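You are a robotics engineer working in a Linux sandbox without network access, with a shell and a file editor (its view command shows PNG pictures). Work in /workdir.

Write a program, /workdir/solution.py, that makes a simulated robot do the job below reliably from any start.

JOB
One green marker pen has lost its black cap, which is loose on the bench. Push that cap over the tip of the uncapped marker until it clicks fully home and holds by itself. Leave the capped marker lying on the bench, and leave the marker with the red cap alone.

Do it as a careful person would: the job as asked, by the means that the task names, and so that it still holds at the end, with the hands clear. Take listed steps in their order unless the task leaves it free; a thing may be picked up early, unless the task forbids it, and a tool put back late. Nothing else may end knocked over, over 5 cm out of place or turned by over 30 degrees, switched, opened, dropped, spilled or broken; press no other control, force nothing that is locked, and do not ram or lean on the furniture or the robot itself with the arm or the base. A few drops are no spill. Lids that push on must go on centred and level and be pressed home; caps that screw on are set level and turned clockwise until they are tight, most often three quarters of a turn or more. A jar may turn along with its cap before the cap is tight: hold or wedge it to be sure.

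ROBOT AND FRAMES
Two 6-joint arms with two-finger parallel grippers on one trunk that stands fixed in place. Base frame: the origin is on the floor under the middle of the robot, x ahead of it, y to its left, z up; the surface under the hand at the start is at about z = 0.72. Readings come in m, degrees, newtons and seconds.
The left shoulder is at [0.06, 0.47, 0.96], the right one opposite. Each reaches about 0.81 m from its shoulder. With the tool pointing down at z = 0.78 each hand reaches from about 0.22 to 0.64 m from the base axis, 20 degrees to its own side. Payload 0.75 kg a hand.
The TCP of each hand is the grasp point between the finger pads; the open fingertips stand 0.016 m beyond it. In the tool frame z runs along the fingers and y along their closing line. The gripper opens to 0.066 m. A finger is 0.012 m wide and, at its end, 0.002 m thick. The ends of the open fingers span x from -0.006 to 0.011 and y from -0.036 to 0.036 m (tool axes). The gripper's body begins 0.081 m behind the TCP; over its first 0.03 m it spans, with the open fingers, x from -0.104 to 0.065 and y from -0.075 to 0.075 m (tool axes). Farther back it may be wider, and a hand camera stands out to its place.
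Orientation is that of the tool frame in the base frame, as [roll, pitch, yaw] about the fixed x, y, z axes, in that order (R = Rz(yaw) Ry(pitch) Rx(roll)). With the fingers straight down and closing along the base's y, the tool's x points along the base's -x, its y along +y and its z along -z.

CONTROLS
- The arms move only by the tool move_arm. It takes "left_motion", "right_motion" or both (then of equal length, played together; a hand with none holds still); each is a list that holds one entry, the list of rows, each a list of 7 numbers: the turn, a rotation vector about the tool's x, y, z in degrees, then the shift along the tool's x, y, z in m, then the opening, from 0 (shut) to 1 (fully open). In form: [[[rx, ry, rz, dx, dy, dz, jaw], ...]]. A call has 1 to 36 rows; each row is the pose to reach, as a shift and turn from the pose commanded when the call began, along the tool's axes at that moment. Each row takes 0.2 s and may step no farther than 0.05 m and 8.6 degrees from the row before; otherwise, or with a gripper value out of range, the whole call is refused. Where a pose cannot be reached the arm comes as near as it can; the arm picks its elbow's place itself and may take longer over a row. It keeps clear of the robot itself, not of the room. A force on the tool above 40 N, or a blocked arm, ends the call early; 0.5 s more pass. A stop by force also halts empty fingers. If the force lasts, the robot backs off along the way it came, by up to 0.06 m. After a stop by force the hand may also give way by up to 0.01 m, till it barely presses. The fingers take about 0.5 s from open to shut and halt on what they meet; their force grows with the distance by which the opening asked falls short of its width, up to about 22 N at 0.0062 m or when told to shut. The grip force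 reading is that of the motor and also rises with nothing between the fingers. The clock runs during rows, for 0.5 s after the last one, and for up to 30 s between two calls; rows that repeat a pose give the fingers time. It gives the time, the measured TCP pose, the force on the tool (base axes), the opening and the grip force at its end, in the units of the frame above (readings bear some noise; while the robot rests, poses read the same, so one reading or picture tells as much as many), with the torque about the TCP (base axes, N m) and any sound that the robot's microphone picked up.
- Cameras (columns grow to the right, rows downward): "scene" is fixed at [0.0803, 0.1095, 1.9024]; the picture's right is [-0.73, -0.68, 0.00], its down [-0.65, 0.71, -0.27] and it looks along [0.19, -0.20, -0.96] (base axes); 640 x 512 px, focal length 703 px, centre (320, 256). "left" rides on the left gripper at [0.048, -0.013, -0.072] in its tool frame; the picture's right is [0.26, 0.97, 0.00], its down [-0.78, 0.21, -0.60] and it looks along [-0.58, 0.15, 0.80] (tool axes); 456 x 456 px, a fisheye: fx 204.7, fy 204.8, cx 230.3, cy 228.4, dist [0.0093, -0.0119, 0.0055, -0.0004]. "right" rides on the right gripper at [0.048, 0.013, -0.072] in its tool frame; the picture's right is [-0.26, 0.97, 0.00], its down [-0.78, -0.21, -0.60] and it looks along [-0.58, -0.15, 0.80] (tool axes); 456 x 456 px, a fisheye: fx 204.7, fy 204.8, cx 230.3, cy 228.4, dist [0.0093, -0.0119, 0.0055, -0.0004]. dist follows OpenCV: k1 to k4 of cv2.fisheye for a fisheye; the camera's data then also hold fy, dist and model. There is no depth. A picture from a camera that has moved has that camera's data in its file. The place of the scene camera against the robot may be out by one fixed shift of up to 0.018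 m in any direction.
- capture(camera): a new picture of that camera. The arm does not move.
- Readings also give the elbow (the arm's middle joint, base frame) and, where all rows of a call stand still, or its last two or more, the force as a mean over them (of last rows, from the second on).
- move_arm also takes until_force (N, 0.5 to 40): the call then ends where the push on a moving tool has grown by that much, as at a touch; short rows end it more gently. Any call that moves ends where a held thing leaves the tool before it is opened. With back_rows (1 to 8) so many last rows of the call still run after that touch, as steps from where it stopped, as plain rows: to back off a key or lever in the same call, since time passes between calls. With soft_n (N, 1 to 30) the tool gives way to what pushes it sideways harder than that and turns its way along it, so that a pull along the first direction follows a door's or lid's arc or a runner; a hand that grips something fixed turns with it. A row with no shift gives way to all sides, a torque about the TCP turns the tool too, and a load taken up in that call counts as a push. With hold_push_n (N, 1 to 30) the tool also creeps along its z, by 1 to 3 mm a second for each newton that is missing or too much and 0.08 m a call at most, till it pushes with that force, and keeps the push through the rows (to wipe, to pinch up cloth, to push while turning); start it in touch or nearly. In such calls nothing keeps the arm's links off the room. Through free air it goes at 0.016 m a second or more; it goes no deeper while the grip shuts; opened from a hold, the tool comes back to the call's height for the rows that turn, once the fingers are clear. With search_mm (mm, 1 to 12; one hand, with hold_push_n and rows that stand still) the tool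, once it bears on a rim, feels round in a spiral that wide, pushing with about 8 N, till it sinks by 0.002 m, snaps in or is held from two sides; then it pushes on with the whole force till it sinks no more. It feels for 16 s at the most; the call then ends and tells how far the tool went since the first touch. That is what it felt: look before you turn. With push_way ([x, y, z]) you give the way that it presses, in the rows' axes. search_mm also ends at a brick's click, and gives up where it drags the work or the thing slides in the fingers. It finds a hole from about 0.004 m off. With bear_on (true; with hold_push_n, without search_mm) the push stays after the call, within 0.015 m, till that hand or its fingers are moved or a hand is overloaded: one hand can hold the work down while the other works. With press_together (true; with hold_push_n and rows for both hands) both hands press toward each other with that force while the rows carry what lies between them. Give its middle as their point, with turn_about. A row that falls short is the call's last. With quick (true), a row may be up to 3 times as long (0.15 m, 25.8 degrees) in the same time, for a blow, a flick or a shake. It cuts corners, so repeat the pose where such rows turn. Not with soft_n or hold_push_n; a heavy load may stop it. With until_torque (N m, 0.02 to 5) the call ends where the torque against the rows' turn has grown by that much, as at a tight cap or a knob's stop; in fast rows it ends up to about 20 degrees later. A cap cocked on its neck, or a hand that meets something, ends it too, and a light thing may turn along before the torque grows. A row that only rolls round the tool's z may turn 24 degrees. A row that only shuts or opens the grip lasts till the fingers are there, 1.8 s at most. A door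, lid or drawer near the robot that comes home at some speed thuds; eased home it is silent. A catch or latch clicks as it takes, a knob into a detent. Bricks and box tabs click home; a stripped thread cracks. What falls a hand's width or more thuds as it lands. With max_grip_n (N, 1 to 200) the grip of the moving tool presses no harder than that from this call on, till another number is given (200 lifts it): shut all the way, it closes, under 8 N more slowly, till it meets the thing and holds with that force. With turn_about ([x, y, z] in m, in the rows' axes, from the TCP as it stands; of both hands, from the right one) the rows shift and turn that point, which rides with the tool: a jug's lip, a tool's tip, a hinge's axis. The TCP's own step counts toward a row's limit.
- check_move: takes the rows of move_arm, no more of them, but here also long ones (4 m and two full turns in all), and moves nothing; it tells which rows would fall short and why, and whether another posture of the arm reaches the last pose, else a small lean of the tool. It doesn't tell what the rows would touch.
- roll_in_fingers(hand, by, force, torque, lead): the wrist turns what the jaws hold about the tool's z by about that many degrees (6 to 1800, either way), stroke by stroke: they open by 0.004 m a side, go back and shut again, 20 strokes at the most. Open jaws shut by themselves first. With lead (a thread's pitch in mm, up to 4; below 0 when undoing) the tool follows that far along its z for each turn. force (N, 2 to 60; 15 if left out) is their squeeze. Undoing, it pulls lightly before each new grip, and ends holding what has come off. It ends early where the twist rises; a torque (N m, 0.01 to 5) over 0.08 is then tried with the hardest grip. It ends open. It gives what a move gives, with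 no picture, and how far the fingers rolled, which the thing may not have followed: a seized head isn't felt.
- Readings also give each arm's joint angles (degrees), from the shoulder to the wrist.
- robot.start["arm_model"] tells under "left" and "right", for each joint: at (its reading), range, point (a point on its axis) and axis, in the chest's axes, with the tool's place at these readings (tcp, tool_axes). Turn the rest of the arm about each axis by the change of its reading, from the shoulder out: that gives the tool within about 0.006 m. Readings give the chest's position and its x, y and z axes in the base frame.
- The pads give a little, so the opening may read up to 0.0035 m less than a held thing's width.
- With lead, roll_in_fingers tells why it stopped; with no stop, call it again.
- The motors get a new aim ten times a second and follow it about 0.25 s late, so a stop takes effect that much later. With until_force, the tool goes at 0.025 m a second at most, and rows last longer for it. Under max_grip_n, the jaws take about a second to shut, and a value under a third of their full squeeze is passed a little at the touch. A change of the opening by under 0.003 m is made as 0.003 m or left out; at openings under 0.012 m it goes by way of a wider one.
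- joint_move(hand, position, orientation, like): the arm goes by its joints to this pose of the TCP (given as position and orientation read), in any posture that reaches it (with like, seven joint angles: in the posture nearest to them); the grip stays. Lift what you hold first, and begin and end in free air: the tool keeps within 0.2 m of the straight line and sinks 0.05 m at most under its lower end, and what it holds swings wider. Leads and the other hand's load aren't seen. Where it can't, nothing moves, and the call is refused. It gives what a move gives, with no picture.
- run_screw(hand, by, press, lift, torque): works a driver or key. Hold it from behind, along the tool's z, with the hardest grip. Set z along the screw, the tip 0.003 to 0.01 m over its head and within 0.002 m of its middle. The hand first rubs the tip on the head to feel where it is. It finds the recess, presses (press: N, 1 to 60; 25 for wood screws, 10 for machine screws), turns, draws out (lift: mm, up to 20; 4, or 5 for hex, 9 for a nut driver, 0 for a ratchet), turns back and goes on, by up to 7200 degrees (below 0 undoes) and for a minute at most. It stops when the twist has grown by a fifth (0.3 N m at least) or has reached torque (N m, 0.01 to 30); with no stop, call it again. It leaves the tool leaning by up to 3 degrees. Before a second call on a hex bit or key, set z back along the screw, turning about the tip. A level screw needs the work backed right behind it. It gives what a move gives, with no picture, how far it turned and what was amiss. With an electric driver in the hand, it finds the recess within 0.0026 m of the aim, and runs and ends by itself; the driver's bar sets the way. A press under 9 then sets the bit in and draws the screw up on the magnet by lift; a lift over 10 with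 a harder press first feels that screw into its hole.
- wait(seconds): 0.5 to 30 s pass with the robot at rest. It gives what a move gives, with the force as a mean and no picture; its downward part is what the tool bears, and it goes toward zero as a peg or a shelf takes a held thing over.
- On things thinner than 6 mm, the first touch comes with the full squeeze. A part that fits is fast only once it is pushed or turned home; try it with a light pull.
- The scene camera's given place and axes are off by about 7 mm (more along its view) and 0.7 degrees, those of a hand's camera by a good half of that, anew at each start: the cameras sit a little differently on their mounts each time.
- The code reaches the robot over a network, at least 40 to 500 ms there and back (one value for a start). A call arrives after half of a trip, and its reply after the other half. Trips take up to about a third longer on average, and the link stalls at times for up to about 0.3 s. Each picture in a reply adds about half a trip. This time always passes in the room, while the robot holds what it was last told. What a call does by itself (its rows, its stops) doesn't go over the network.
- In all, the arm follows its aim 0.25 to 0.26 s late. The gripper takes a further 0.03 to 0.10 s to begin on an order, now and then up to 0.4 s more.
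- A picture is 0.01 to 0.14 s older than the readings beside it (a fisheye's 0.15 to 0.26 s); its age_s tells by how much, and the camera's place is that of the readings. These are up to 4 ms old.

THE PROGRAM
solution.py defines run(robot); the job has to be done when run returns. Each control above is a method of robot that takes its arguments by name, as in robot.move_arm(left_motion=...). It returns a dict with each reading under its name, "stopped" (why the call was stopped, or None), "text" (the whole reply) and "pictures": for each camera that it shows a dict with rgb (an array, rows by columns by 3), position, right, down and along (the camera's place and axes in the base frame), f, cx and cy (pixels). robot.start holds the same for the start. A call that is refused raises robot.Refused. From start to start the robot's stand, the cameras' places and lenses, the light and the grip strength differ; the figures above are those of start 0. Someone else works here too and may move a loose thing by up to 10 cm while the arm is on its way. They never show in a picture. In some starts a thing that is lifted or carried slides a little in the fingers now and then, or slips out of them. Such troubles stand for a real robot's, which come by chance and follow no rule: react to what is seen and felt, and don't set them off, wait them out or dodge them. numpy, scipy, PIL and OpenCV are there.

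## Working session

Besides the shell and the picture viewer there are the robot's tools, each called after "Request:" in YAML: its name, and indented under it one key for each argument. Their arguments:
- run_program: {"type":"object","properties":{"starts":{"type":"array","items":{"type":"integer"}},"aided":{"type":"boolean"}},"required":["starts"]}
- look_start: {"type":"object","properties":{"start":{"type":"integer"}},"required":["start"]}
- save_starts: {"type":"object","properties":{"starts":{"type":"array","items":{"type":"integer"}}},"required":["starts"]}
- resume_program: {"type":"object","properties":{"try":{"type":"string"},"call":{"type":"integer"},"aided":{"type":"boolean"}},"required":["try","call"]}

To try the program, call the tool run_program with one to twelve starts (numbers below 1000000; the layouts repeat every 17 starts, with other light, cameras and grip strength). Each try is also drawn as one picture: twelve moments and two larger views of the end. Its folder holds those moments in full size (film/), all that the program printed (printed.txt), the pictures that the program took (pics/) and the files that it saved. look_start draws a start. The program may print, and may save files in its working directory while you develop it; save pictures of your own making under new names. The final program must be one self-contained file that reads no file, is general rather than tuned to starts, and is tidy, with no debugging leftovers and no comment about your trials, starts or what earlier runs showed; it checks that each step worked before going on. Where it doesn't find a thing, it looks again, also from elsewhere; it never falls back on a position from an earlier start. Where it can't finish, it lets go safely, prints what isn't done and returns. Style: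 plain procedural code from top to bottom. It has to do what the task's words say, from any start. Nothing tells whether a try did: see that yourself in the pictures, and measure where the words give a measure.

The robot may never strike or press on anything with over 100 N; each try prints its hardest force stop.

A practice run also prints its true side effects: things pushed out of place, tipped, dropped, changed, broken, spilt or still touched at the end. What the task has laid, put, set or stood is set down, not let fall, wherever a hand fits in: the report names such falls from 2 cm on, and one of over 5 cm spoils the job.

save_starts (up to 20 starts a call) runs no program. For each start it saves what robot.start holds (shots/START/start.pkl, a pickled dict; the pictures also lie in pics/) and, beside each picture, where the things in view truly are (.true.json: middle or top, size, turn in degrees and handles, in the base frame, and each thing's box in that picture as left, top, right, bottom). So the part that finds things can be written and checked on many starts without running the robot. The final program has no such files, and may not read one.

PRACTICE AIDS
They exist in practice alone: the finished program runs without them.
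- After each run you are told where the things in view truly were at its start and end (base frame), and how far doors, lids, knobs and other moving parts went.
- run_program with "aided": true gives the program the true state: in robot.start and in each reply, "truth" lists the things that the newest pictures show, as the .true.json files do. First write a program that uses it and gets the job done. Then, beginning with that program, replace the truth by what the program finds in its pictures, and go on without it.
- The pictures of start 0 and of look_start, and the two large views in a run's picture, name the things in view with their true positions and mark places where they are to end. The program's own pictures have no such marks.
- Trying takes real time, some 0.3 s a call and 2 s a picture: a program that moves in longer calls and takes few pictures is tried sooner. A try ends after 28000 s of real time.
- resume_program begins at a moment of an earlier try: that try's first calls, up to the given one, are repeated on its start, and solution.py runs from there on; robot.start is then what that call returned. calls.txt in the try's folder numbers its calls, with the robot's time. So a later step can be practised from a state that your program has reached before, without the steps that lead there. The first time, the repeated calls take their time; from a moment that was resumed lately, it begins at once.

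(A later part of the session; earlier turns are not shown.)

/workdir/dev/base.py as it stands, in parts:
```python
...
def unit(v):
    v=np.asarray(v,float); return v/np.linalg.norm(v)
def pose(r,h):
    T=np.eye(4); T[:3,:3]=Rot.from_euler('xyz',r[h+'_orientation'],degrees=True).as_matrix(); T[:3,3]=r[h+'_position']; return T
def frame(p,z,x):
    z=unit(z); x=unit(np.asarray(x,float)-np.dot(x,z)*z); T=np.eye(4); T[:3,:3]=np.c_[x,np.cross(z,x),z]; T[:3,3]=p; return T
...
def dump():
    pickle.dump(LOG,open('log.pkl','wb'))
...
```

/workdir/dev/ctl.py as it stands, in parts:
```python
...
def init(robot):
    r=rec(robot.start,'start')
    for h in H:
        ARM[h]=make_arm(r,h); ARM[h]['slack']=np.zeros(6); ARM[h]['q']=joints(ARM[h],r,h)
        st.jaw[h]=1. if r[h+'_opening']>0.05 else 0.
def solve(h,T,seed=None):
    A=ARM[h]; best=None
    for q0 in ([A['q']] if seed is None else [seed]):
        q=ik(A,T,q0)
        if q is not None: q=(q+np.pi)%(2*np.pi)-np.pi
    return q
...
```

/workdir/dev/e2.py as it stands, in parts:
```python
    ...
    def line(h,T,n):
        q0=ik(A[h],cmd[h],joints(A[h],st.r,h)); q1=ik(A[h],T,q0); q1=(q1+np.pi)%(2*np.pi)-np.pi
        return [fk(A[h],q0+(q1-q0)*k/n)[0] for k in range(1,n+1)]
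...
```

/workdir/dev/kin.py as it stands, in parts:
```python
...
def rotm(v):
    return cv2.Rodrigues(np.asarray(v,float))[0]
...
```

View /workdir/view/m.png

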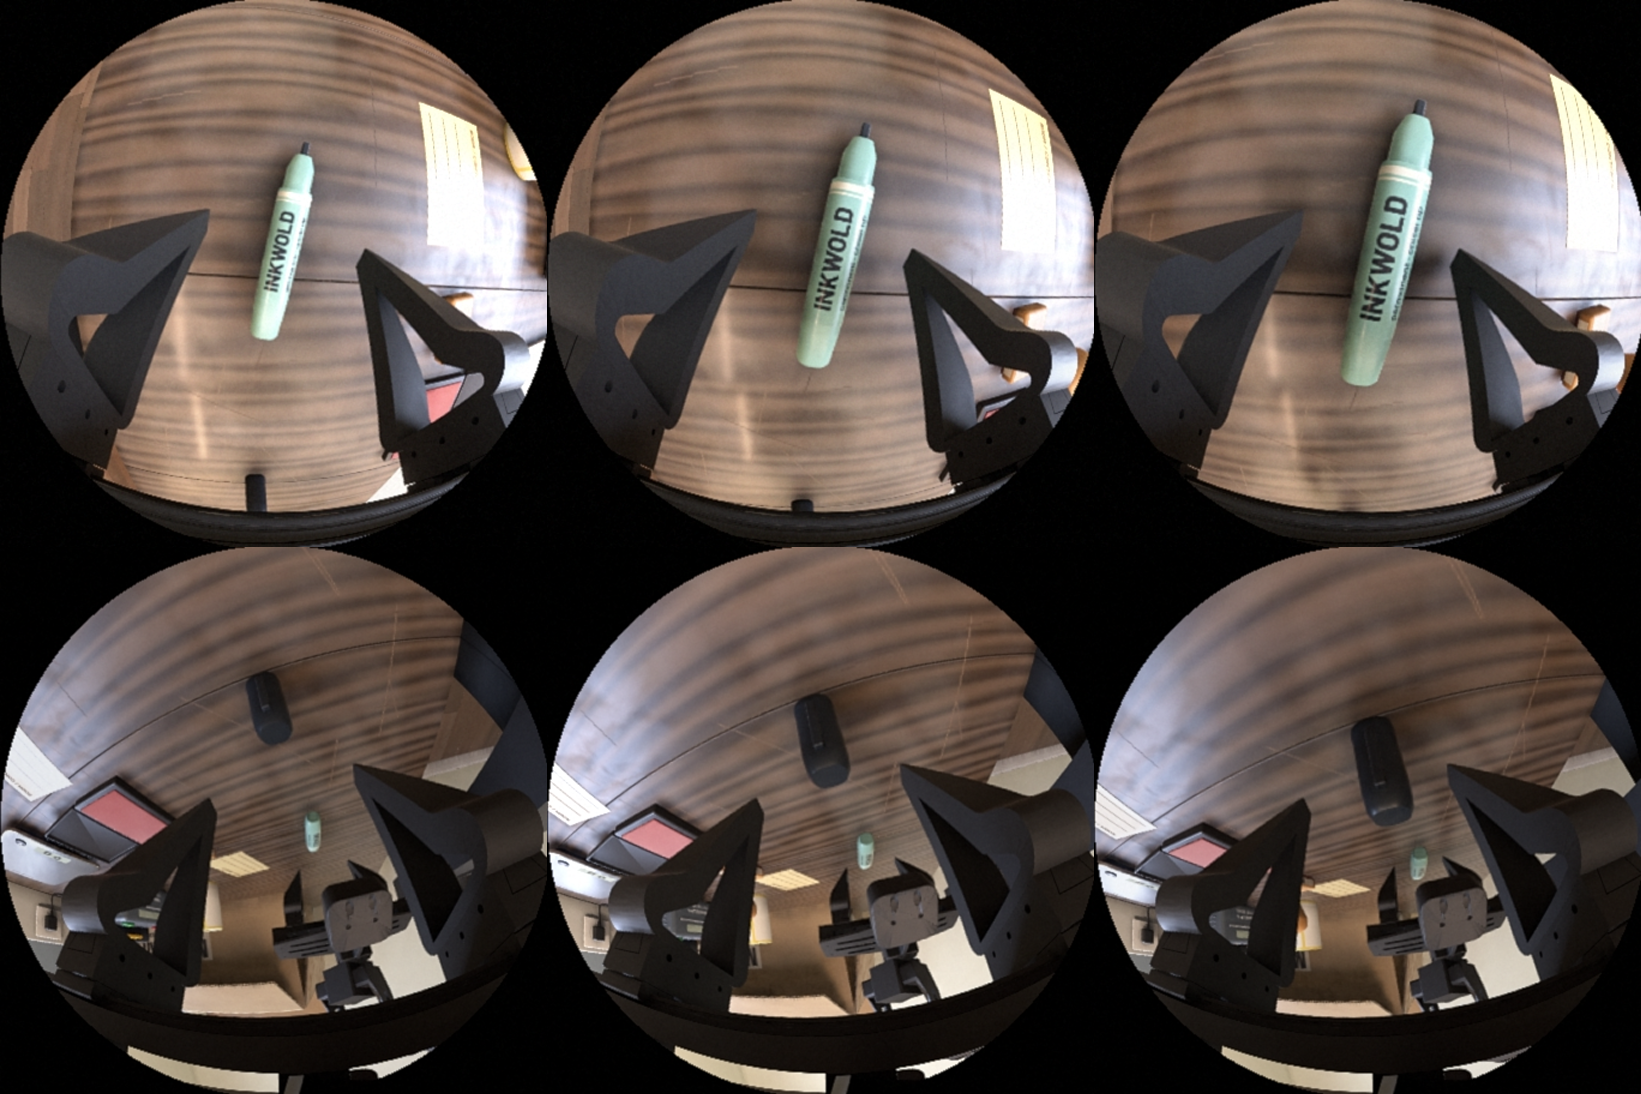

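```bash
cd /workdir; cat > dev/cam.py <<'EOF'
def cam_of(pic,T=None,off=None):
    """camera dict with axes and place in the frame T (base if None)"""
    R=np.array([pic['right'],pic['down'],pic['along']],float).T
    u,_,vt=np.linalg.svd(R); R=u@vt; p=np.array(pic['position'],float)
    if T is not None: R=T[:3,:3].T@R; p=T[:3,:3].T@(p-T[:3,3])
    if off is not None: p=p+off
    return dict(R=R,p=p,f=np.array([pic['f'],pic.get('fy',pic['f'])]),c=np.array([pic['cx'],pic['cy']]),k=pic.get('dist') if pic.get('model')=='fisheye' else None,rgb=pic['rgb'])
def project(cam,P):
    v=(np.asarray(P)-cam['p'])@cam['R']
    if cam['k'] is None: return v[...,:2]/np.maximum(v[...,2:],1e-6)*cam['f']+cam['c']
    r=np.maximum(np.linalg.norm(v[...,:2],axis=-1,keepdims=True),1e-12); t=np.arctan2(r,v[...,2:]); k=cam['k']; t2=t*t
    return v[...,:2]/r*t*(1+t2*(k[0]+t2*(k[1]+t2*(k[2]+t2*k[3]))))*cam['f']+cam['c']
def ray(cam,uv):
    m=(np.asarray(uv,float)-cam['c'])/cam['f']
    if cam['k'] is None: v=np.concatenate([m,np.ones_like(m[...,:1])],-1)
    else:
        d=np.maximum(np.linalg.norm(m,axis=-1,keepdims=True),1e-12); t=d.copy(); k=cam['k']
        for _ in range(5):
            t2=t*t; t=d/(1+t2*(k[0]+t2*(k[1]+t2*(k[2]+t2*k[3]))))
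        v=np.concatenate([m/d*np.sin(t),np.cos(t)],-1)
    v=v@cam['R'].T
    return v/np.linalg.norm(v,axis=-1,keepdims=True)
def sample(img,uv):
    uv=np.asarray(uv,np.float32); sh=uv.shape[:-1]; uv=uv.reshape(-1,sh[-1],2)
    o=cv2.remap(img,uv[...,0].copy(),uv[...,1].copy(),cv2.INTER_LINEAR)
    return o.reshape(sh+img.shape[2:])
EOF
cat > dev/lib.py <<'EOF'
for f in ('base','kin','ctl','cam'): exec(open(f'/workdir/dev/{f}.py').read())
np.set_printoptions(suppress=True,linewidth=200)
def pics(run,h):
    return [(tag,r) for tag,r in pickle.load(open(f'/workdir/runs/{run}/log.pkl','rb')) if h in r.get('pictures',{})]
def save(n,im): cv2.imwrite('/workdir/view/'+n,np.ascontiguousarray(im[...,::-1]))
EOF
cat > dev/t.py <<'EOF'
exec(open('dev/lib.py').read())
tag,r=pics('004_start1','left')[-1]
cam=cam_of(r['pictures']['left'])
a=ray(cam,[(1421-1094)/1.2,100/1.2]);b=ray(cam,[(1359-1094)/1.2,384/1.2])
A=cam['p']+a*(0.73-cam['p'][2])/a[2];B=cam['p']+b*(0.73-cam['p'][2])/b[2]
print(A,B,np.linalg.norm(A-B),cam['p'])
u=unit(A-B);v=np.cross([0,0,1],u)
s,t=np.meshgrid(np.arange(-10,150,0.1),np.arange(-18,18,0.1))
im=sample(cam['rgb'],project(cam,B+s[...,None]*u*1e-3+t[...,None]*v*1e-3))
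for k in range(0,1600,100): cv2.line(im,(k,0),(k,25),(255,255,0),1)
tag,r=pics('004_start1','right')[-1]
cam=cam_of(r['pictures']['right'])
a=ray(cam,[(1381-1094)/1.2,(768-547)/1.2]);B=cam['p']+a*(0.744-cam['p'][2])/a[2];print(B,cam['p'])
u=np.array([0,0,1.]);v=unit(np.cross(u,a))
im2=sample(cam['rgb'],project(cam,B+(s[...,None]-70)*u*1e-3+t[...,None]*v*1e-3))
im2=(255*(im2/255.)**0.5).astype(np.uint8)
save('m.png',np.vstack([im,im2]))
EOF
python3 dev/t.py
```

```text
[0.38016836 0.22540849 0.73      ] [0.3575249  0.09519754 0.73      ] 0.1321651197538942 [0.3478 0.163  0.8264]
[ 0.34466733 -0.08543886  0.744     ] [ 0.338  -0.1553  0.8037]
```

View /workdir/view/m.png

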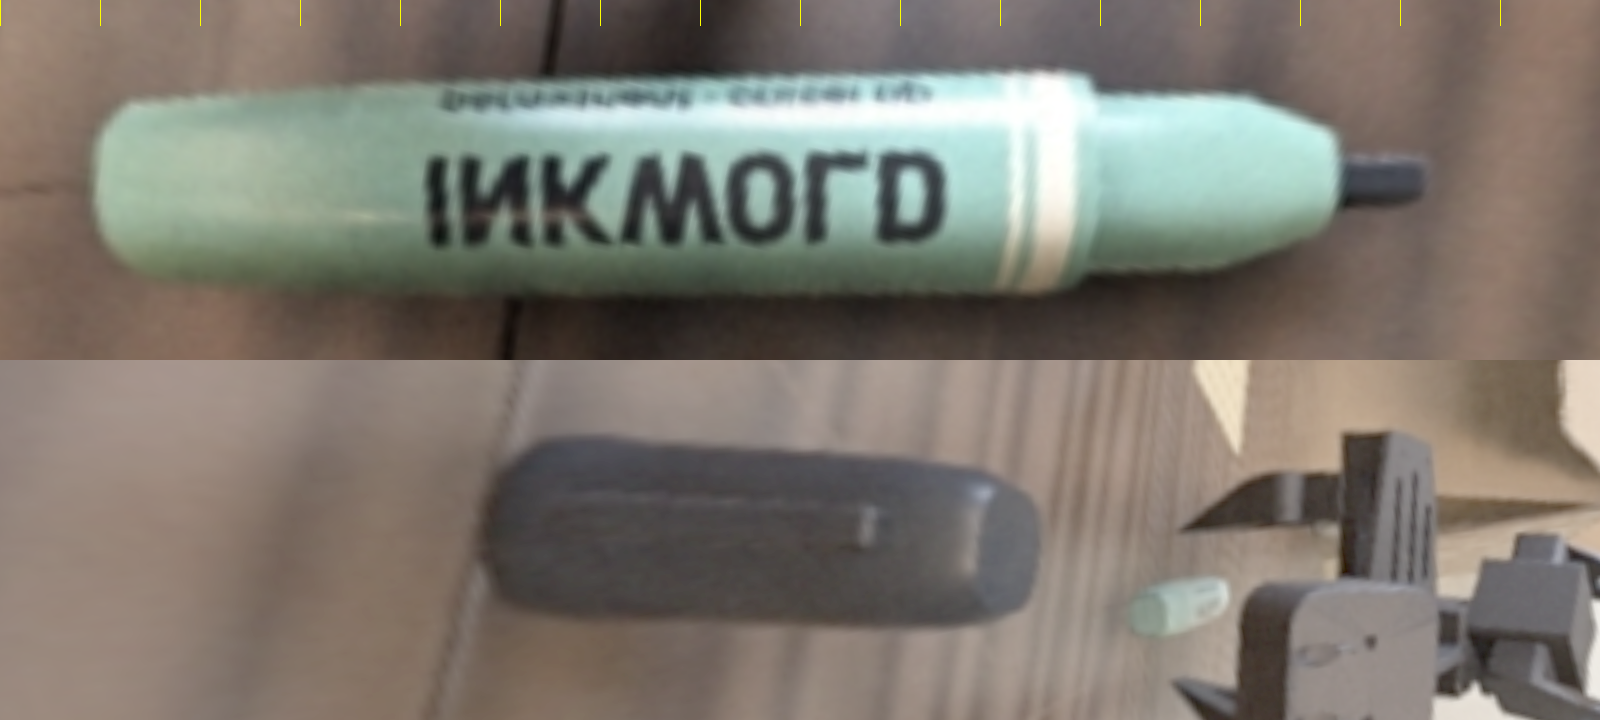

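```bash
cd /workdir; cat > dev/t.py <<'EOF'
exec(open('dev/lib.py').read())
rows=[]
for run in ['003_start2','004_start1']:
  row=[]
  for h in H:
    tag,r=pics(run,h)[1]
    cam=cam_of(r['pictures'][h],pose(r,h))
    for sg in(-1,1):
        c=project(cam,[0.003,sg*0.033,0.016]); x,y=np.round(c).astype(int)
        im=cam['rgb'][y-25:y+25,x-25:x+25]; im=(255*(im/255.)**0.6).astype(np.uint8)
        im=cv2.resize(im,None,fx=8,fy=8,interpolation=cv2.INTER_CUBIC)
        for P in [[0.006,sg*0.033,0.016],[-0.006,sg*0.033,0.016],[0.006,sg*0.035,0.016]]:
            p=(project(cam,P)-[x-25,y-25]+0.5)*8; cv2.circle(im,tuple(map(int,p)),3,(0,255,0),-1)
        row.append(im)
  rows.append(np.hstack(row))
save('m.png',np.vstack(rows))
EOF
python3 dev/t.py
```

```text
(no output)
```

View /workdir/view/m.png

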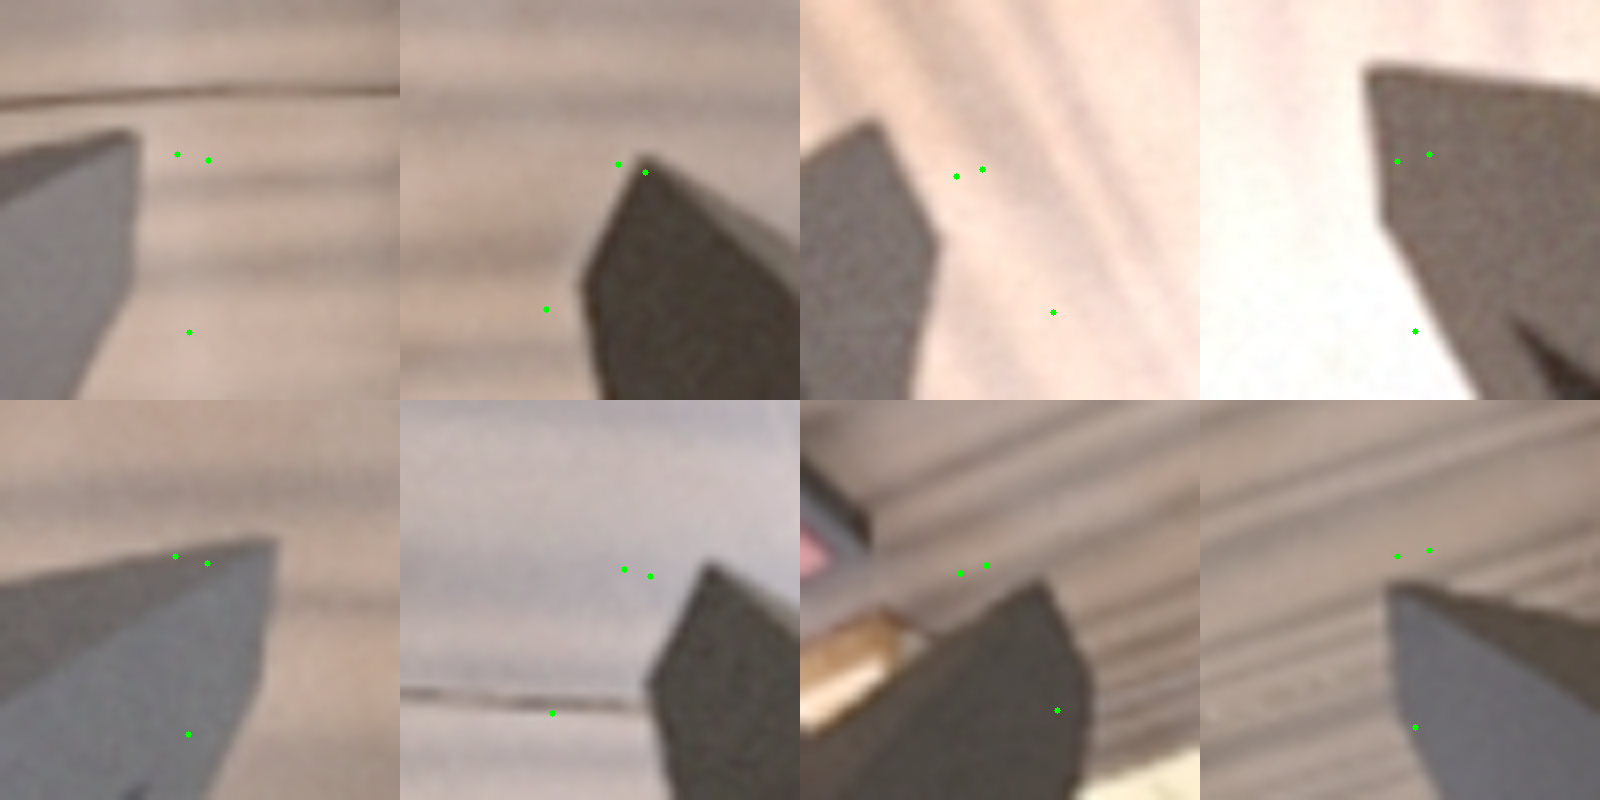

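```bash
cd /workdir; cat > dev/t.py <<'EOF'
exec(open('dev/lib.py').read())
from scipy.optimize import least_squares
def outline(sh,o):
    xa,xb,wa,wo,wb,t0=sh
    P=[];D=[];S=[]
    for sg in(-1,1):
        A=np.array([xa,sg*(o/2+t0),0.016]);A0=np.array([xa,sg*o/2,0.016]);B=np.array([xb,sg*o/2,0.016])
        for p0,d,ts,k in [(A,np.array([wa,sg*wo,-1]),np.arange(0.002,0.022,0.002),-1),(A0,B-A0,np.arange(0.15,0.9,0.1),1),(B,np.array([-wb,0,-1]),np.arange(0.003,0.03,0.003),1)]:
            for t in ts: P.append(p0+t*d);D.append(unit(d)*k*-sg);S.append(sg)
    return np.array(P),np.array(D),np.array(S)
def normals(cam,P,D):
    uv=project(cam,P); t=project(cam,P+1e-4*D)-uv; t/=np.linalg.norm(t,axis=1,keepdims=True)
    return uv,np.c_[t[:,1],-t[:,0]]
def edges(img,uv,n,R):
    d=np.arange(-R-1,R+1.01,0.25); v=sample(img,uv[:,None]+d[None,:,None]*n[:,None])
    g=v[:,8:]-v[:,:-8]; d=d[4:-4]; i=np.argmax(g*np.exp(-0.5*(d/R)**2),1)
    return d[i],g[np.arange(len(i)),i]
sh=np.array([0.005,-0.005,0.25,0.45,0.25,0.0003])
data=[]
for s in range(17):
    r=pickle.load(open(f'shots/{s}/start.pkl','rb'))
    for h in H: data.append((s,h,cam_of(r['pictures'][h],pose(r,h)),0.066))
for k,(run,idx) in enumerate([('003_start2',[1,2]),('004_start1',[1,2])]):
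    for h in H:
        for i in idx:
            r=pics(run,h)[i][1]; data.append(([2,1][k],h,cam_of(r['pictures'][h],pose(r,h)),r[h+'_opening']))
off={}
for s,h,cam,o in data:
    cam['g']=cv2.GaussianBlur(cam['rgb'].astype(np.float32).mean(2),(0,0),0.7)
    if (s,h) in off: continue
    L=np.log(cam['g']+10); P,D,S=outline(sh,o); uv,n=normals(cam,P,D)
    g=np.arange(-0.009,0.0091,0.001); O=np.stack(np.meshgrid(g,g,np.arange(-0.012,0.0121,0.002)),-1).reshape(-1,3)
    UV=project(cam,P[None]-O[:,None]); sc=np.clip(sample(L,UV+2.5*n)-sample(L,UV-2.5*n),-0.5,0.5).mean(1)
    off[s,h]=O[np.argmax(sc)]
keys=list(off)
for R in (5,4,3,2,2,2):
    obs=[]
    for s,h,cam,o in data:
        P,D,S=outline(sh,o); uv,n=normals(cam,P-off[s,h],D); d,g=edges(cam['g'],uv,n,R); obs.append((uv+d[:,None]*n,n,g>8))
    def res(x):
        sh_=np.r_[x[0],-x[0],x[1:5]]; O=x[5:].reshape(-1,3); out=[]
        for (s,h,cam,o),(e,n,w) in zip(data,obs):
            out.append(((project(cam,outline(sh_,o)[0]-O[keys.index((s,h))])-e)*n).sum(1)*w)
        return np.concatenate(out+[O.ravel()/0.02])
    f=least_squares(res,np.r_[sh[0],sh[2:],np.array([off[k] for k in keys]).ravel()],loss='cauchy',f_scale=0.5,x_scale='jac',max_nfev=6)
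    sh=np.r_[f.x[0],-f.x[0],f.x[1:5]]; off=dict(zip(keys,f.x[5:].reshape(-1,3))); print(sh,np.median(np.abs(f.fun)))
O=np.array(list(off.values()))*1e3
print(np.round(O.reshape(17,6),1)); print(O[::2].mean(0),O[1::2].mean(0),O.std(0))
pickle.dump(off,open('dev/off.pkl','wb'))
ims=[]
for s,h,cam,o in data[:4]+data[-8:-4]:
    im=cv2.resize(cam['rgb'],None,fx=2,fy=2,interpolation=cv2.INTER_CUBIC)
    for p in project(cam,outline(sh,o)[0]-off[s,h]): cv2.circle(im,tuple(map(int,(p+0.5)*2)),1,(0,255,0),-1)
    ims.append(im[300:560,220:720])
save('m.png',np.vstack([np.hstack(ims[i:i+2]) for i in range(0,8,2)]))
EOF
time python3 dev/t.py
```

```text
[ 0.00495343 -0.00495343  0.23245805  0.39039829  0.21163959  0.00039103] 0.3996453221781848
[ 0.00495343 -0.00495343  0.23245805  0.39039829  0.21163959  0.00039103] 0.49999999999997957
[ 0.00495343 -0.00495343  0.23245805  0.39039829  0.21163959  0.00039103] 0.25000000000001976
[ 0.00495731 -0.00495731  0.23194039  0.38969798  0.21026978  0.00041766] 0.2634855366430676
[ 0.00498657 -0.00498657  0.20155178  0.44336732  0.18577746  0.00129854] 0.25018143125583503
[ 0.00498615 -0.00498615  0.20019387  0.43767384  0.18554221  0.00130297] 0.24790653184511802
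[[-4.4  1.  -2.1 -1.1 -3.9  2.4]
 [-4.  -4.1  1.8  3.8 -0.6 -6.6]
 [-5.1  2.1  6.4 -9.2  2.1  4.8]
 [-5.2  1.5 -0.7 -5.7 -1.1  8.6]
 [-6.6  1.  -0.4 -3.2 -3.7  3.9]
 [-1.5  2.7  0.5 -1.5 -3.7  3.1]
 [-2.1 -2.1 -5.7 -5.3 -3.8 -2.1]
 [-3.  -1.  -7.9 -2.6 -2.  -5.1]
 [-6.7  3.2  9.2 -1.9  1.  -1.5]
 [-7.5  2.   4.4 -0.5 -2.2  0.7]
 [ 1.1 -0.4 -5.7  0.5 -0.3 -3.9]
 [-5.8  5.5 -3.   0.  -3.2 -1.6]
 [-1.2  1.2 -3.  -5.2  1.4  2. ]
 [-2.3  2.9  0.4 -4.1  0.1  1.7]
 [-2.8 -3.3 -0.7 -5.6 -1.9  0.3]
 [-3.1  3.9  0.3 -2.8 -0.2 -2.4]
 [-7.2  0.   0.5 -2.2 -1.3  1.5]]
[-3.96283229  0.95390797 -0.34197807] [-2.73452973 -1.36204163  0.34231296] [2.70856792 2.47517642 3.96558818]
real	0m37.790s
user	0m38.767s
sys	0m0.351s
```

View /workdir/view/m.png

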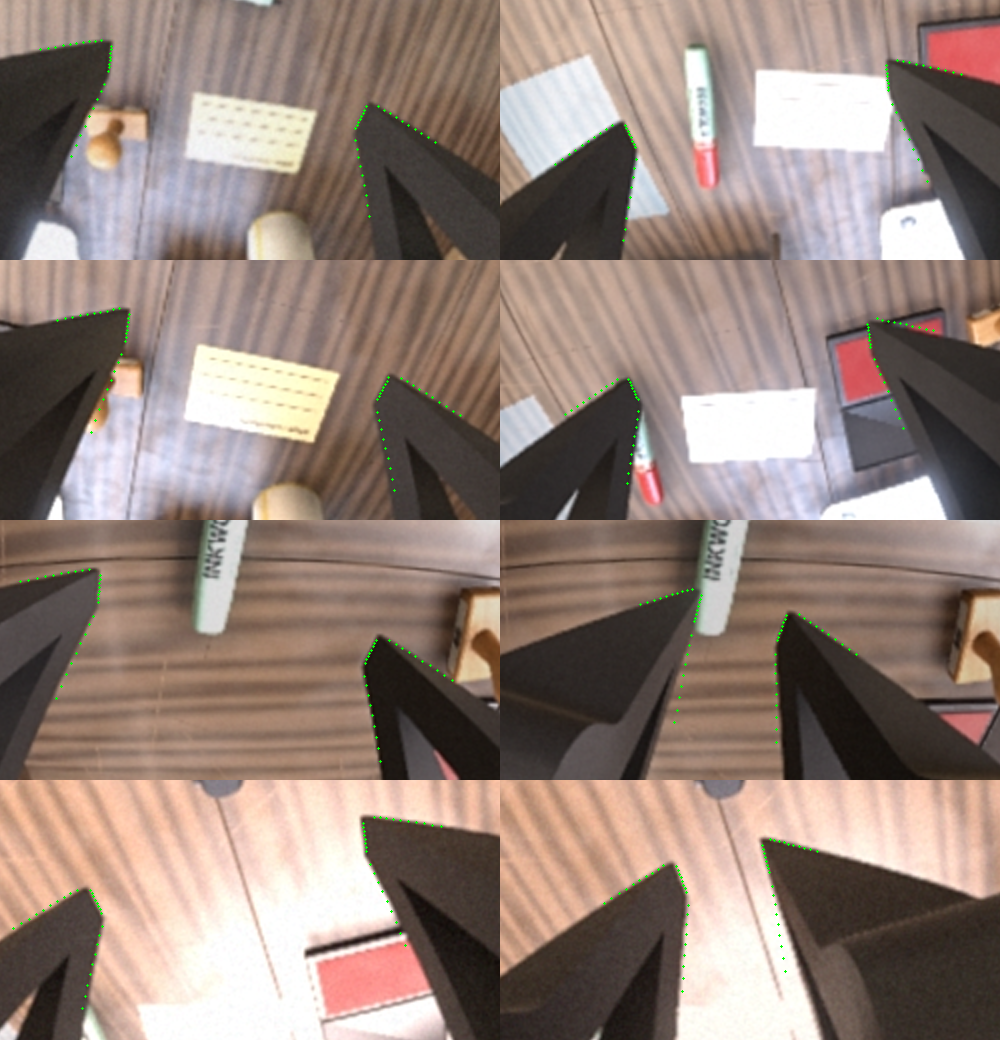

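```bash
cd /workdir; python3 - <<'EOF'
s=open('dev/t.py').read()
s=s.replace("xa,xb,wa,wo,wb,t0=sh","hw,wa,wo,wb,t0,wi,dz,y0=sh; xa=0.0025+hw; xb=0.0025-hw; o=o+2*y0")
s=s.replace("B=np.array([xb,sg*o/2,0.016])","B=np.array([xb,sg*o/2,0.016+dz])").replace("np.array([-wb,0,-1])","np.array([-wb,sg*wi,-1])")
s=s.replace("sh=np.array([0.005,-0.005,0.25,0.45,0.25,0.0003])","sh=np.array([0.005,0.2,0.44,0.19,0.001,0.08,0,0])")
s=s.replace("sh_=np.r_[x[0],-x[0],x[1:5]]; O=x[5:]","sh_=x[:8]; O=x[8:]")
a=s.index("    f=least_squares");b=s.index("O=np.array(list(off.values()))")
s=s[:a]+"""    x=np.r_[sh,np.array([off[k] for k in keys]).ravel()]
    r0=res(x); J=np.array([(res(x+1e-6*e)-r0)/1e-6 for e in np.eye(len(x))]).T; dx=np.zeros(len(x))
    for _ in range(8):
        w=1/np.sqrt(1+((r0+J@dx)/(0.3*R))**2); dx=-np.linalg.lstsq(J*w[:,None],r0*w,rcond=None)[0]
    x+=dx; sh=x[:8]; off=dict(zip(keys,x[8:].reshape(-1,3))); print(np.round(sh,4),np.median(np.abs(r0+J@dx)))
"""+s[b:]
s=s.replace("for R in (5,4,3,2,2,2)","for R in (5,4,3,3,2,2,2)").replace("O.ravel()/0.02","O.ravel()/0.01")
open('dev/fingerfit.py','w').write(s)
EOF
time python3 dev/fingerfit.py
```

```text
[ 0.0048  0.204   0.4233  0.336   0.0026  0.0995 -0.0001  0.    ] 0.24506783188185233
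[ 0.0048  0.2012  0.4304  0.3661  0.0023  0.1016 -0.      0.    ] 0.2498912919632706
[ 0.0048  0.2035  0.4242  0.3661  0.0025  0.101  -0.      0.    ] 0.2446343018965904
[ 0.0048  0.2034  0.4236  0.3677  0.0024  0.1015 -0.0001  0.    ] 0.2457798419678701
[ 0.0048  0.2037  0.422   0.3698  0.0025  0.1024 -0.      0.    ] 0.2339798687409157
[ 0.0048  0.2015  0.4291  0.3697  0.0024  0.1022 -0.0001  0.    ] 0.23633817539958646
[ 0.0048  0.202   0.4294  0.3718  0.0024  0.1031 -0.0001  0.    ] 0.23840201148010343
[[-1.6  0.8 -2.5  1.7 -3.8  2.2]
 [-1.2 -4.4  1.3  6.7 -0.4 -7.1]
 [-2.2  2.   6.  -6.4  2.3  4.4]
 [-2.4  1.2 -1.3 -2.9 -0.7  8.1]
 [-3.9  0.7 -0.7 -0.4 -3.6  3.6]
 [ 1.4  2.4  0.1  1.4 -3.5  2.7]
 [ 0.6 -2.3 -5.9 -2.5 -3.5 -2.6]
 [-0.2 -1.2 -8.2  0.1 -1.8 -5.3]
 [-4.   3.   9.   0.9  1.2 -1.8]
 [-4.7  1.7  4.3  2.3 -2.1  0.6]
 [ 4.  -0.7 -6.1  3.3  0.  -4.3]
 [-3.1  5.4 -3.4  2.8 -3.1 -1.8]
 [ 1.9  1.1 -3.2 -2.6  1.6  1.9]
 [ 0.5  2.7  0.  -1.6  0.2  1.8]
 [-0.1 -3.5 -0.7 -2.7 -1.6 -0.4]
 [-0.2  3.7  0.1 -0.   0.1 -2.7]
 [-4.4 -0.3 -0.1  0.7 -1.   0.9]]
[-1.16397946  0.73385372 -0.67030995] [ 0.05110997 -1.15360922  0.00222949] [2.74657159 2.39247918 3.98276353]
real	0m21.991s
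user	0m23.787s
sys	0m0.280s
```

View /workdir/view/m.png

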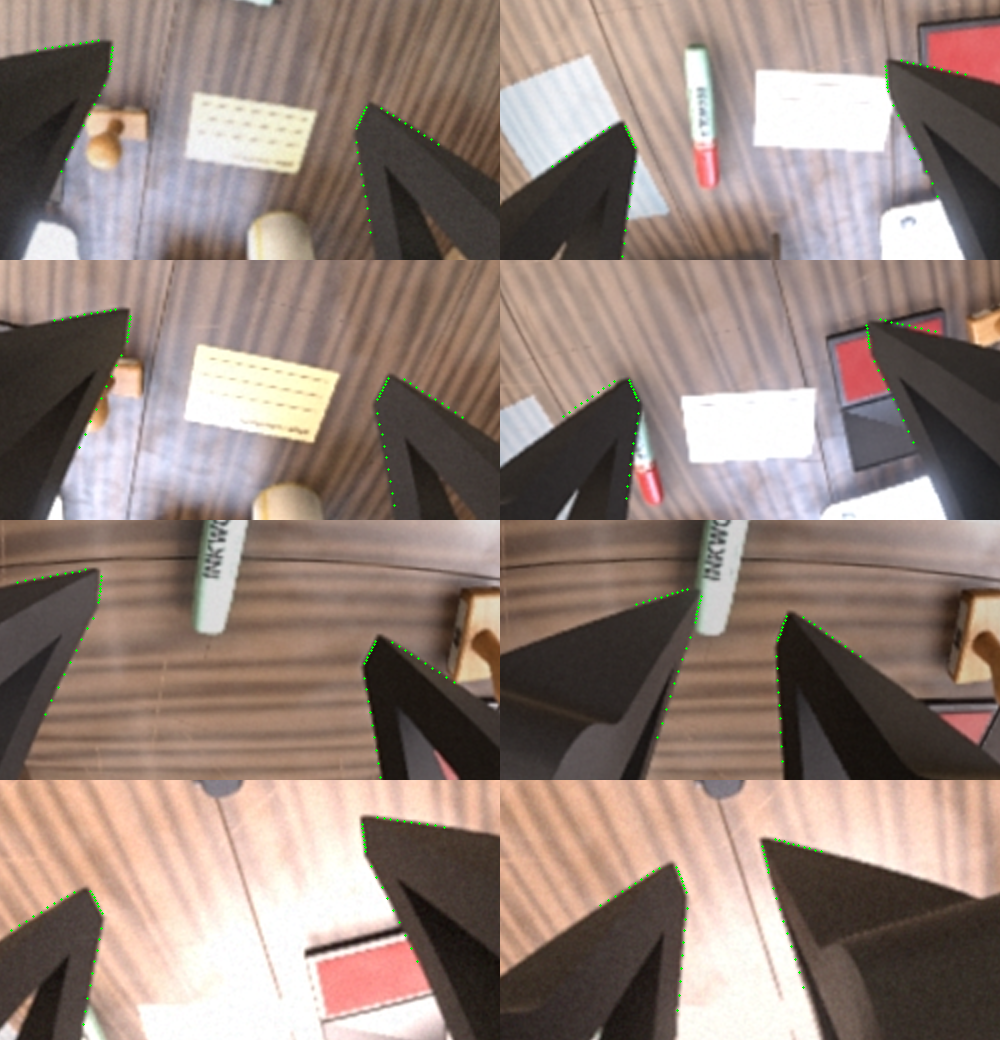

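```bash
cd /workdir; cat > dev/fit.py <<'EOF'
PROFILE={'marker':np.array([(-92,0),(-92,7.3),(-90.5,8.5),(-62,9.9),(-1,10),(0,9.5),(0,8),(15,8),(23,4.7),(23,0)])*1e-3,
         'cap':np.array([(-47.5,0),(-47.5,7.5),(-45.5,9),(-10,10.4),(0,10.5),(0,0)])*1e-3}
def inv(T):
    return np.linalg.inv(T)
def apply(T,P):
    return np.asarray(P)@T[:3,:3].T+T[:3,3]
def nudge(T,x):
    D=np.eye(4); D[:3,:3]=rotm(x[3:6]); D[:3,3]=x[:3]; return T@D
def tone(rgb,part):
    r,g,b=cv2.GaussianBlur(rgb.astype(np.float32),(0,0),0.7).transpose(2,0,1)
    if part=='marker': return g+1.5*(g-r)
    if part=='cap': return -(r+0.7*(r-b))
    return -(r+g+b)/3
def rim(part,eye):
    prof=PROFILE[part]; d=np.diff(prof,axis=0); psi=np.arctan2(-d[:,1],d[:,0])
    rho=max(np.hypot(*eye[:2]),1e-6); found=[]
    for i,((s0,r0),(ds,dr)) in enumerate(zip(prof,d)):
        if ds>0.001:
            n=int(np.ceil(ds/0.0025)); t=(np.arange(n)+0.5)/n; s,r=s0+t*ds,r0+t*dr
            c=(r+(s-eye[2])*np.tan(psi[i]))/rho; ok=np.abs(c)<1
            for sg in(-1,1): found.append(np.c_[s,r,sg*np.arccos(np.clip(c,-1,1)),np.full(n,psi[i])][ok])
        if i and psi[i]>psi[i-1]:
            a=np.linspace(-np.pi,np.pi,int(r0*3000),endpoint=False); p=np.arctan((rho*np.cos(a)-r0)/(s0-eye[2]+1e-9))
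            found.append(np.c_[np.full(len(a),s0),np.full(len(a),r0),a,p][(p>psi[i-1])&(p<psi[i])])
    s,r,a,p=np.vstack(found).T; a=a+np.arctan2(eye[1],eye[0])
    return np.c_[r*np.cos(a),r*np.sin(a),s],np.c_[np.cos(p)*np.cos(a),np.cos(p)*np.sin(a),np.sin(p)]
def in_part(part,P):
    s,r=PROFILE[part].T
    return np.hypot(P[...,0],P[...,1])<np.interp(P[...,2],s+np.arange(len(s))*1e-9,r,left=-1,right=-1)
def in_hand(opening,P,m=0.002):
    b=0.016-P[...,2]; y=np.abs(P[...,1])-opening/2
    return (b>-m)&(b<0.1)&(np.abs(P[...,0]-0.0025)<0.0048+0.37*b+m)&(y>0.1*b-m)&(y<0.0024+0.5*b+m)
def outline(cam,part,T,hands=(),others=()):
    eye=apply(inv(T),cam['p']); P,N=rim(part,eye)
    d=P+0.001*N-eye; dist=np.linalg.norm(d,axis=1,keepdims=True); d/=dist
    t=np.arange(-0.08,0.08,0.0015); S=eye+(dist+t)[...,None]*d[:,None]
    free=~in_part(part,S).any(1); S=apply(T,S); real=dist+t>0.02
    for Th,o in hands:
        free&=~(in_hand(o,apply(inv(Th),S))&real&((t<0.003)|(part=='cap'))).any(1)
    for name,To in others:
        free&=~(in_part(name,apply(inv(To),S))&(t<0.003)).any(1)
    uv=project(cam,apply(T,P)); along=project(cam,apply(T,P+1e-4*np.cross(N,d)))-uv
    n=np.c_[along[:,1],-along[:,0]]/np.linalg.norm(along,axis=1,keepdims=True)
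    n*=np.sign(((project(cam,apply(T,P+1e-4*N))-uv)*n).sum(1))[:,None]
    free&=in_view(cam,uv)
    return P[free],uv[free],n[free]
def in_view(cam,uv):
    h,w=cam['rgb'].shape[:2]
    if cam['k'] is not None: return np.linalg.norm(uv-[w/2,h/2],axis=-1)<w/2-8
    return (np.abs(uv-[w/2,h/2])<[w/2-4,h/2-4]).all(-1)
def contrast(img,uv,n,gap=1.5):
    a,b=sample(img,uv-gap*n),sample(img,uv+gap*n)
    return (a-b)/(0.5*(np.abs(a)+np.abs(b))+20)
def best_shift(img,uv,n,span):
    g=np.arange(-span,span+1.); G=np.stack(np.meshgrid(g,g),-1).reshape(-1,2)
    score=np.clip(contrast(img,uv+G[:,None],n,2.),-0.15,0.3).mean(1)-0.03*(G**2).sum(1)/span**2
    return G[np.argmax(score)]
def find_edges(img,uv,n,span):
    d=np.arange(-span-1,span+1.01,0.25); v=sample(img,uv[:,None]+d[:,None]*n[:,None])
    g=v[:,:-8]-v[:,8:]; d=d[4:-4]; k=np.arange(len(uv))
    i=np.clip(np.argmax(g*np.exp(-0.5*(d/span)**2),1),2,len(d)-3)
    for _ in range(3): i=np.clip(i+np.argmax(np.c_[g[k,i-1],g[k,i],g[k,i+1]],1)-1,2,len(d)-3)
    a,b,c=g[k,i-2],g[k,i],g[k,i+2]
    at=uv+(d[i]+np.clip(0.25*(a-c)/np.minimum(a-2*b+c,-1e-3),-0.25,0.25))[:,None]*n
    return at,np.clip((contrast(img,at,n)-0.04)/0.16,0,1)*(b>=np.maximum(a,c))
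def fit(scene,sigma,spans,x=None):
    """scene(x) -> list of (cam, part, T, hands, others)"""
    sigma=np.asarray(sigma,float); x=np.zeros(len(sigma)) if x is None else x.copy()
    items=scene(x); imgs=[tone(it[0]['rgb'],it[1]) for it in items]
    for stage,span in enumerate((0,5,3,2,2,2)):
        seen=[]
        for it,img,wide in zip(scene(x),imgs,spans):
            P,uv,n=outline(*it)
            if len(P)<4: seen.append((P[:0],uv[:0],n[:0],np.zeros(0)))
            elif stage==0: seen.append((P,uv+best_shift(img,uv,n,wide),n,np.full(len(P),0.3)))
            else:
                at,w=find_edges(img,uv,n,span); seen.append((P,at,n,w))
        def misfit(x):
            return np.concatenate([((project(it[0],apply(it[2],P))-at)*n).sum(1) for it,(P,at,n,w) in zip(scene(x),seen)])
        w0=np.concatenate([s[3] for s in seen]); r=misfit(x)
        J=np.array([(misfit(x+1e-3*e)-r)/1e-3 for e in np.diag(sigma)]).T; z=np.zeros(len(x))
        for k in range(6):
            w=w0/(1+((r+J@z)/(0.3*span if span and k else 10))**2)
            info=(J.T*w)@J+np.eye(len(x)); z=-np.linalg.solve(info,(J.T*w)@r+x/sigma)
        x=x+z*sigma
    good=w0*np.exp(-0.5*((r+J@z)/0.7)**2); cut=np.cumsum([len(s[0]) for s in seen])[:-1]
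    fit.last=(scene(x),seen)
    return x,[(round(g.sum()/max(len(g),8),2),len(g)) for g in np.split(good,cut)]
def finger_outline(opening):
    P=[];D=[]
    for sg in(-1,1):
        a=np.array([0.0073,sg*opening/2,0.016]); b=a-[0.0096,0,0]
        for p,d,ts,k in [(a+[0,sg*0.0024,0],[0.2,sg*0.43,-1],np.arange(2,22,2),1),(a,[-1,0,0],np.arange(1.5,9),-1),(b,[-0.37,sg*0.103,-1],np.arange(3,30,3),-1)]:
            P+=[p+t*1e-3*np.array(d) for t in ts]; D+=[unit(d)*k*sg]*len(ts)
    return np.array(P),np.array(D)
def calibrate(cams,opening):
    P,D=finger_outline(opening); cam=cams[0]
    img=np.min([tone(c['rgb'],'finger') for c in cams],0)
    uv=project(cam,P); t=project(cam,P+1e-4*D)-uv; n=np.c_[t[:,1],-t[:,0]]/np.linalg.norm(t,axis=1,keepdims=True)
    g=np.arange(-0.011,0.0111,0.001); O=np.stack(np.meshgrid(g,g,np.arange(-0.014,0.0141,0.002)),-1).reshape(-1,3)
    off=O[np.argmax(np.clip(contrast(img,project(cam,P-O[:,None]),n,2.5),-0.2,0.5).mean(1))]
    for span in(4,3,2,2):
        uv=project(cam,P-off); at,w0=find_edges(img,uv,n,span); r=((uv-at)*n).sum(1)
        J=np.array([((project(cam,P-off-1e-5*e)-uv)*n).sum(1)/1e-5 for e in np.eye(3)]).T; z=np.zeros(3)
        for _ in range(5):
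            w=w0/(1+((r+J@z)/(0.3*span))**2); z=-np.linalg.solve((J.T*w)@J+1e3*np.eye(3),(J.T*w)@r)
        off=off+z
    return off,np.mean(w0*np.exp(-0.5*((r+J@z)/0.7)**2))
def axis_frame(p,u):
    u=unit(u); return frame(p,u,np.eye(3)[np.argmin(np.abs(u))])
def draw(sc=4,size=110,gamma=0.7):
    items,seen=fit.last; out=[]
    for it,(P,at,n,w) in zip(items,seen):
        cam=it[0]; uv=project(cam,apply(it[2],P)); c=np.round(uv.mean(0) if len(uv) else cam['c']).astype(int)
        s=int(max(size/2,np.abs(uv-c).max()+12 if len(uv) else 0)); k=sc*size/(2*s)
        im=np.pad(cam['rgb'],((s,s),(s,s),(0,0)))[c[1]:c[1]+2*s,c[0]:c[0]+2*s]
        im=cv2.resize((255*(im/255.)**gamma).astype(np.uint8),(sc*size,sc*size),interpolation=cv2.INTER_CUBIC)
        for p,a,ww in zip(uv,at,w):
            cv2.circle(im,tuple(map(int,(a-c+s+0.5)*k)),1,(0,255,0) if ww>0.5 else (0,80,255),-1); cv2.circle(im,tuple(map(int,(p-c+s+0.5)*k)),1,(255,0,0),-1)
        out.append(im)
    return out
def grid(ims,cols):
    ims=ims+[ims[0]*0]*(-len(ims)%cols)
    return np.vstack([np.hstack(ims[i:i+cols]) for i in range(0,len(ims),cols)])
EOF
sed -i "s/'cam'):/'cam','fit'):/" dev/lib.py
cat > dev/t.py <<'EOF'
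exec(open('dev/lib.py').read())
old=pickle.load(open('dev/off.pkl','rb'))
for s in range(0,17,4):
    r=pickle.load(open(f'shots/{s}/start.pkl','rb'))
    for h in H:
        t=time.time();o,q=calibrate([cam_of(r['pictures'][h],pose(r,h))],0.066); print(s,h,np.round((o-old[s,h])*1e3,2),round(q,2),round(time.time()-t,2))
ims=[]
for h,part,T0 in [('left','marker',axis_frame(np.array([0.359,0.161,0.73])+0.0305*unit([0.19,1,0]),[0.19,1,0])),('right','cap',axis_frame([0.35,-0.08,0.72],[0,0,-1]))]:
    for tag,r in pics('004_start1',h)[1:]:
        Th=pose(r,h); cam=cam_of(r['pictures'][h],Th,old[1,h]); T=inv(Th)@T0
        t=time.time();x,q=fit(lambda x:[(cam,part,nudge(T,np.r_[x,0]),[(np.eye(4),0.066)],())],[0.01]*3+[0.08]*2,[25])
        Tt=nudge(T,np.r_[x,0]); W=Th@Tt
        print(tag,q,np.round(W[:3,3]*1e3,1),np.round(W[:3,2],3),np.round(Tt[:3,3]*1e3,1),np.round(Tt[:3,2],3),round(time.time()-t,2)); ims+=draw()
save('m.png',grid(ims,4))
EOF
python3 dev/t.py
```

```text
0 left [-0.05  0.01  0.08] 0.88 0.12
0 right [-0.05 -0.    0.05] 0.93 0.09
4 left [-0.06 -0.    0.06] 0.95 0.08
4 right [-0.07 -0.02  0.09] 0.89 0.08
8 left [-0.05  0.01  0.08] 0.86 0.08
8 right [-0.07  0.01  0.07] 0.9 0.09
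12 left [-0.08  0.    0.1 ] 0.58 0.08
12 right [-0.05 -0.03  0.03] 0.95 0.08
16 left [-0.04  0.    0.11] 0.87 0.08
16 right [-0.04 -0.    0.11] 0.89 0.09
h0.10 [(np.float64(0.94), 119)] [370.4 193.2 729.6] [0.173 0.985 0.018] [-15.5   5.5 117.7] [ 0.892 -0.015  0.451] 0.04
h0.05 [(np.float64(0.85), 121)] [369.1 191.7 731.1] [0.172 0.985 0.031] [ 7.3  5.8 70.4] [ 0.895 -0.012  0.445] 0.04
h0.02 [(np.float64(0.82), 121)] [368.8 191.1 732.2] [0.171 0.984 0.04 ] [21.1  4.5 42.4] [ 0.898 -0.011  0.44 ] 0.04
down [(np.float64(0.74), 119)] [368.2 190.1 732.8] [0.169 0.985 0.047] [31.3  2.1 24.6] [ 0.905 -0.02   0.424] 0.04
h0.10 [(np.float64(0.91), 67)] [354.4 -89.6 716.7] [ 0.056 -0.04  -0.998] [ 67.   -5.8 123.7] [ 0.454 -0.057  0.889] 0.03
h0.05 [(np.float64(0.87), 67)] [350.8 -87.3 715.9] [ 0.052 -0.035 -0.998] [44.  -0.6 80.2] [ 0.452 -0.056  0.89 ] 0.03
h0.02 [(np.float64(0.79), 67)] [348.9 -86.2 716. ] [ 0.052 -0.018 -0.998] [32.6  0.1 53.3] [ 0.436 -0.057  0.898] 0.03
down [(np.float64(0.83), 67)] [347.4 -84.7 715.6] [ 0.054  0.008 -0.999] [21.8  3.4 37. ] [ 0.418 -0.046  0.907] 0.03
```

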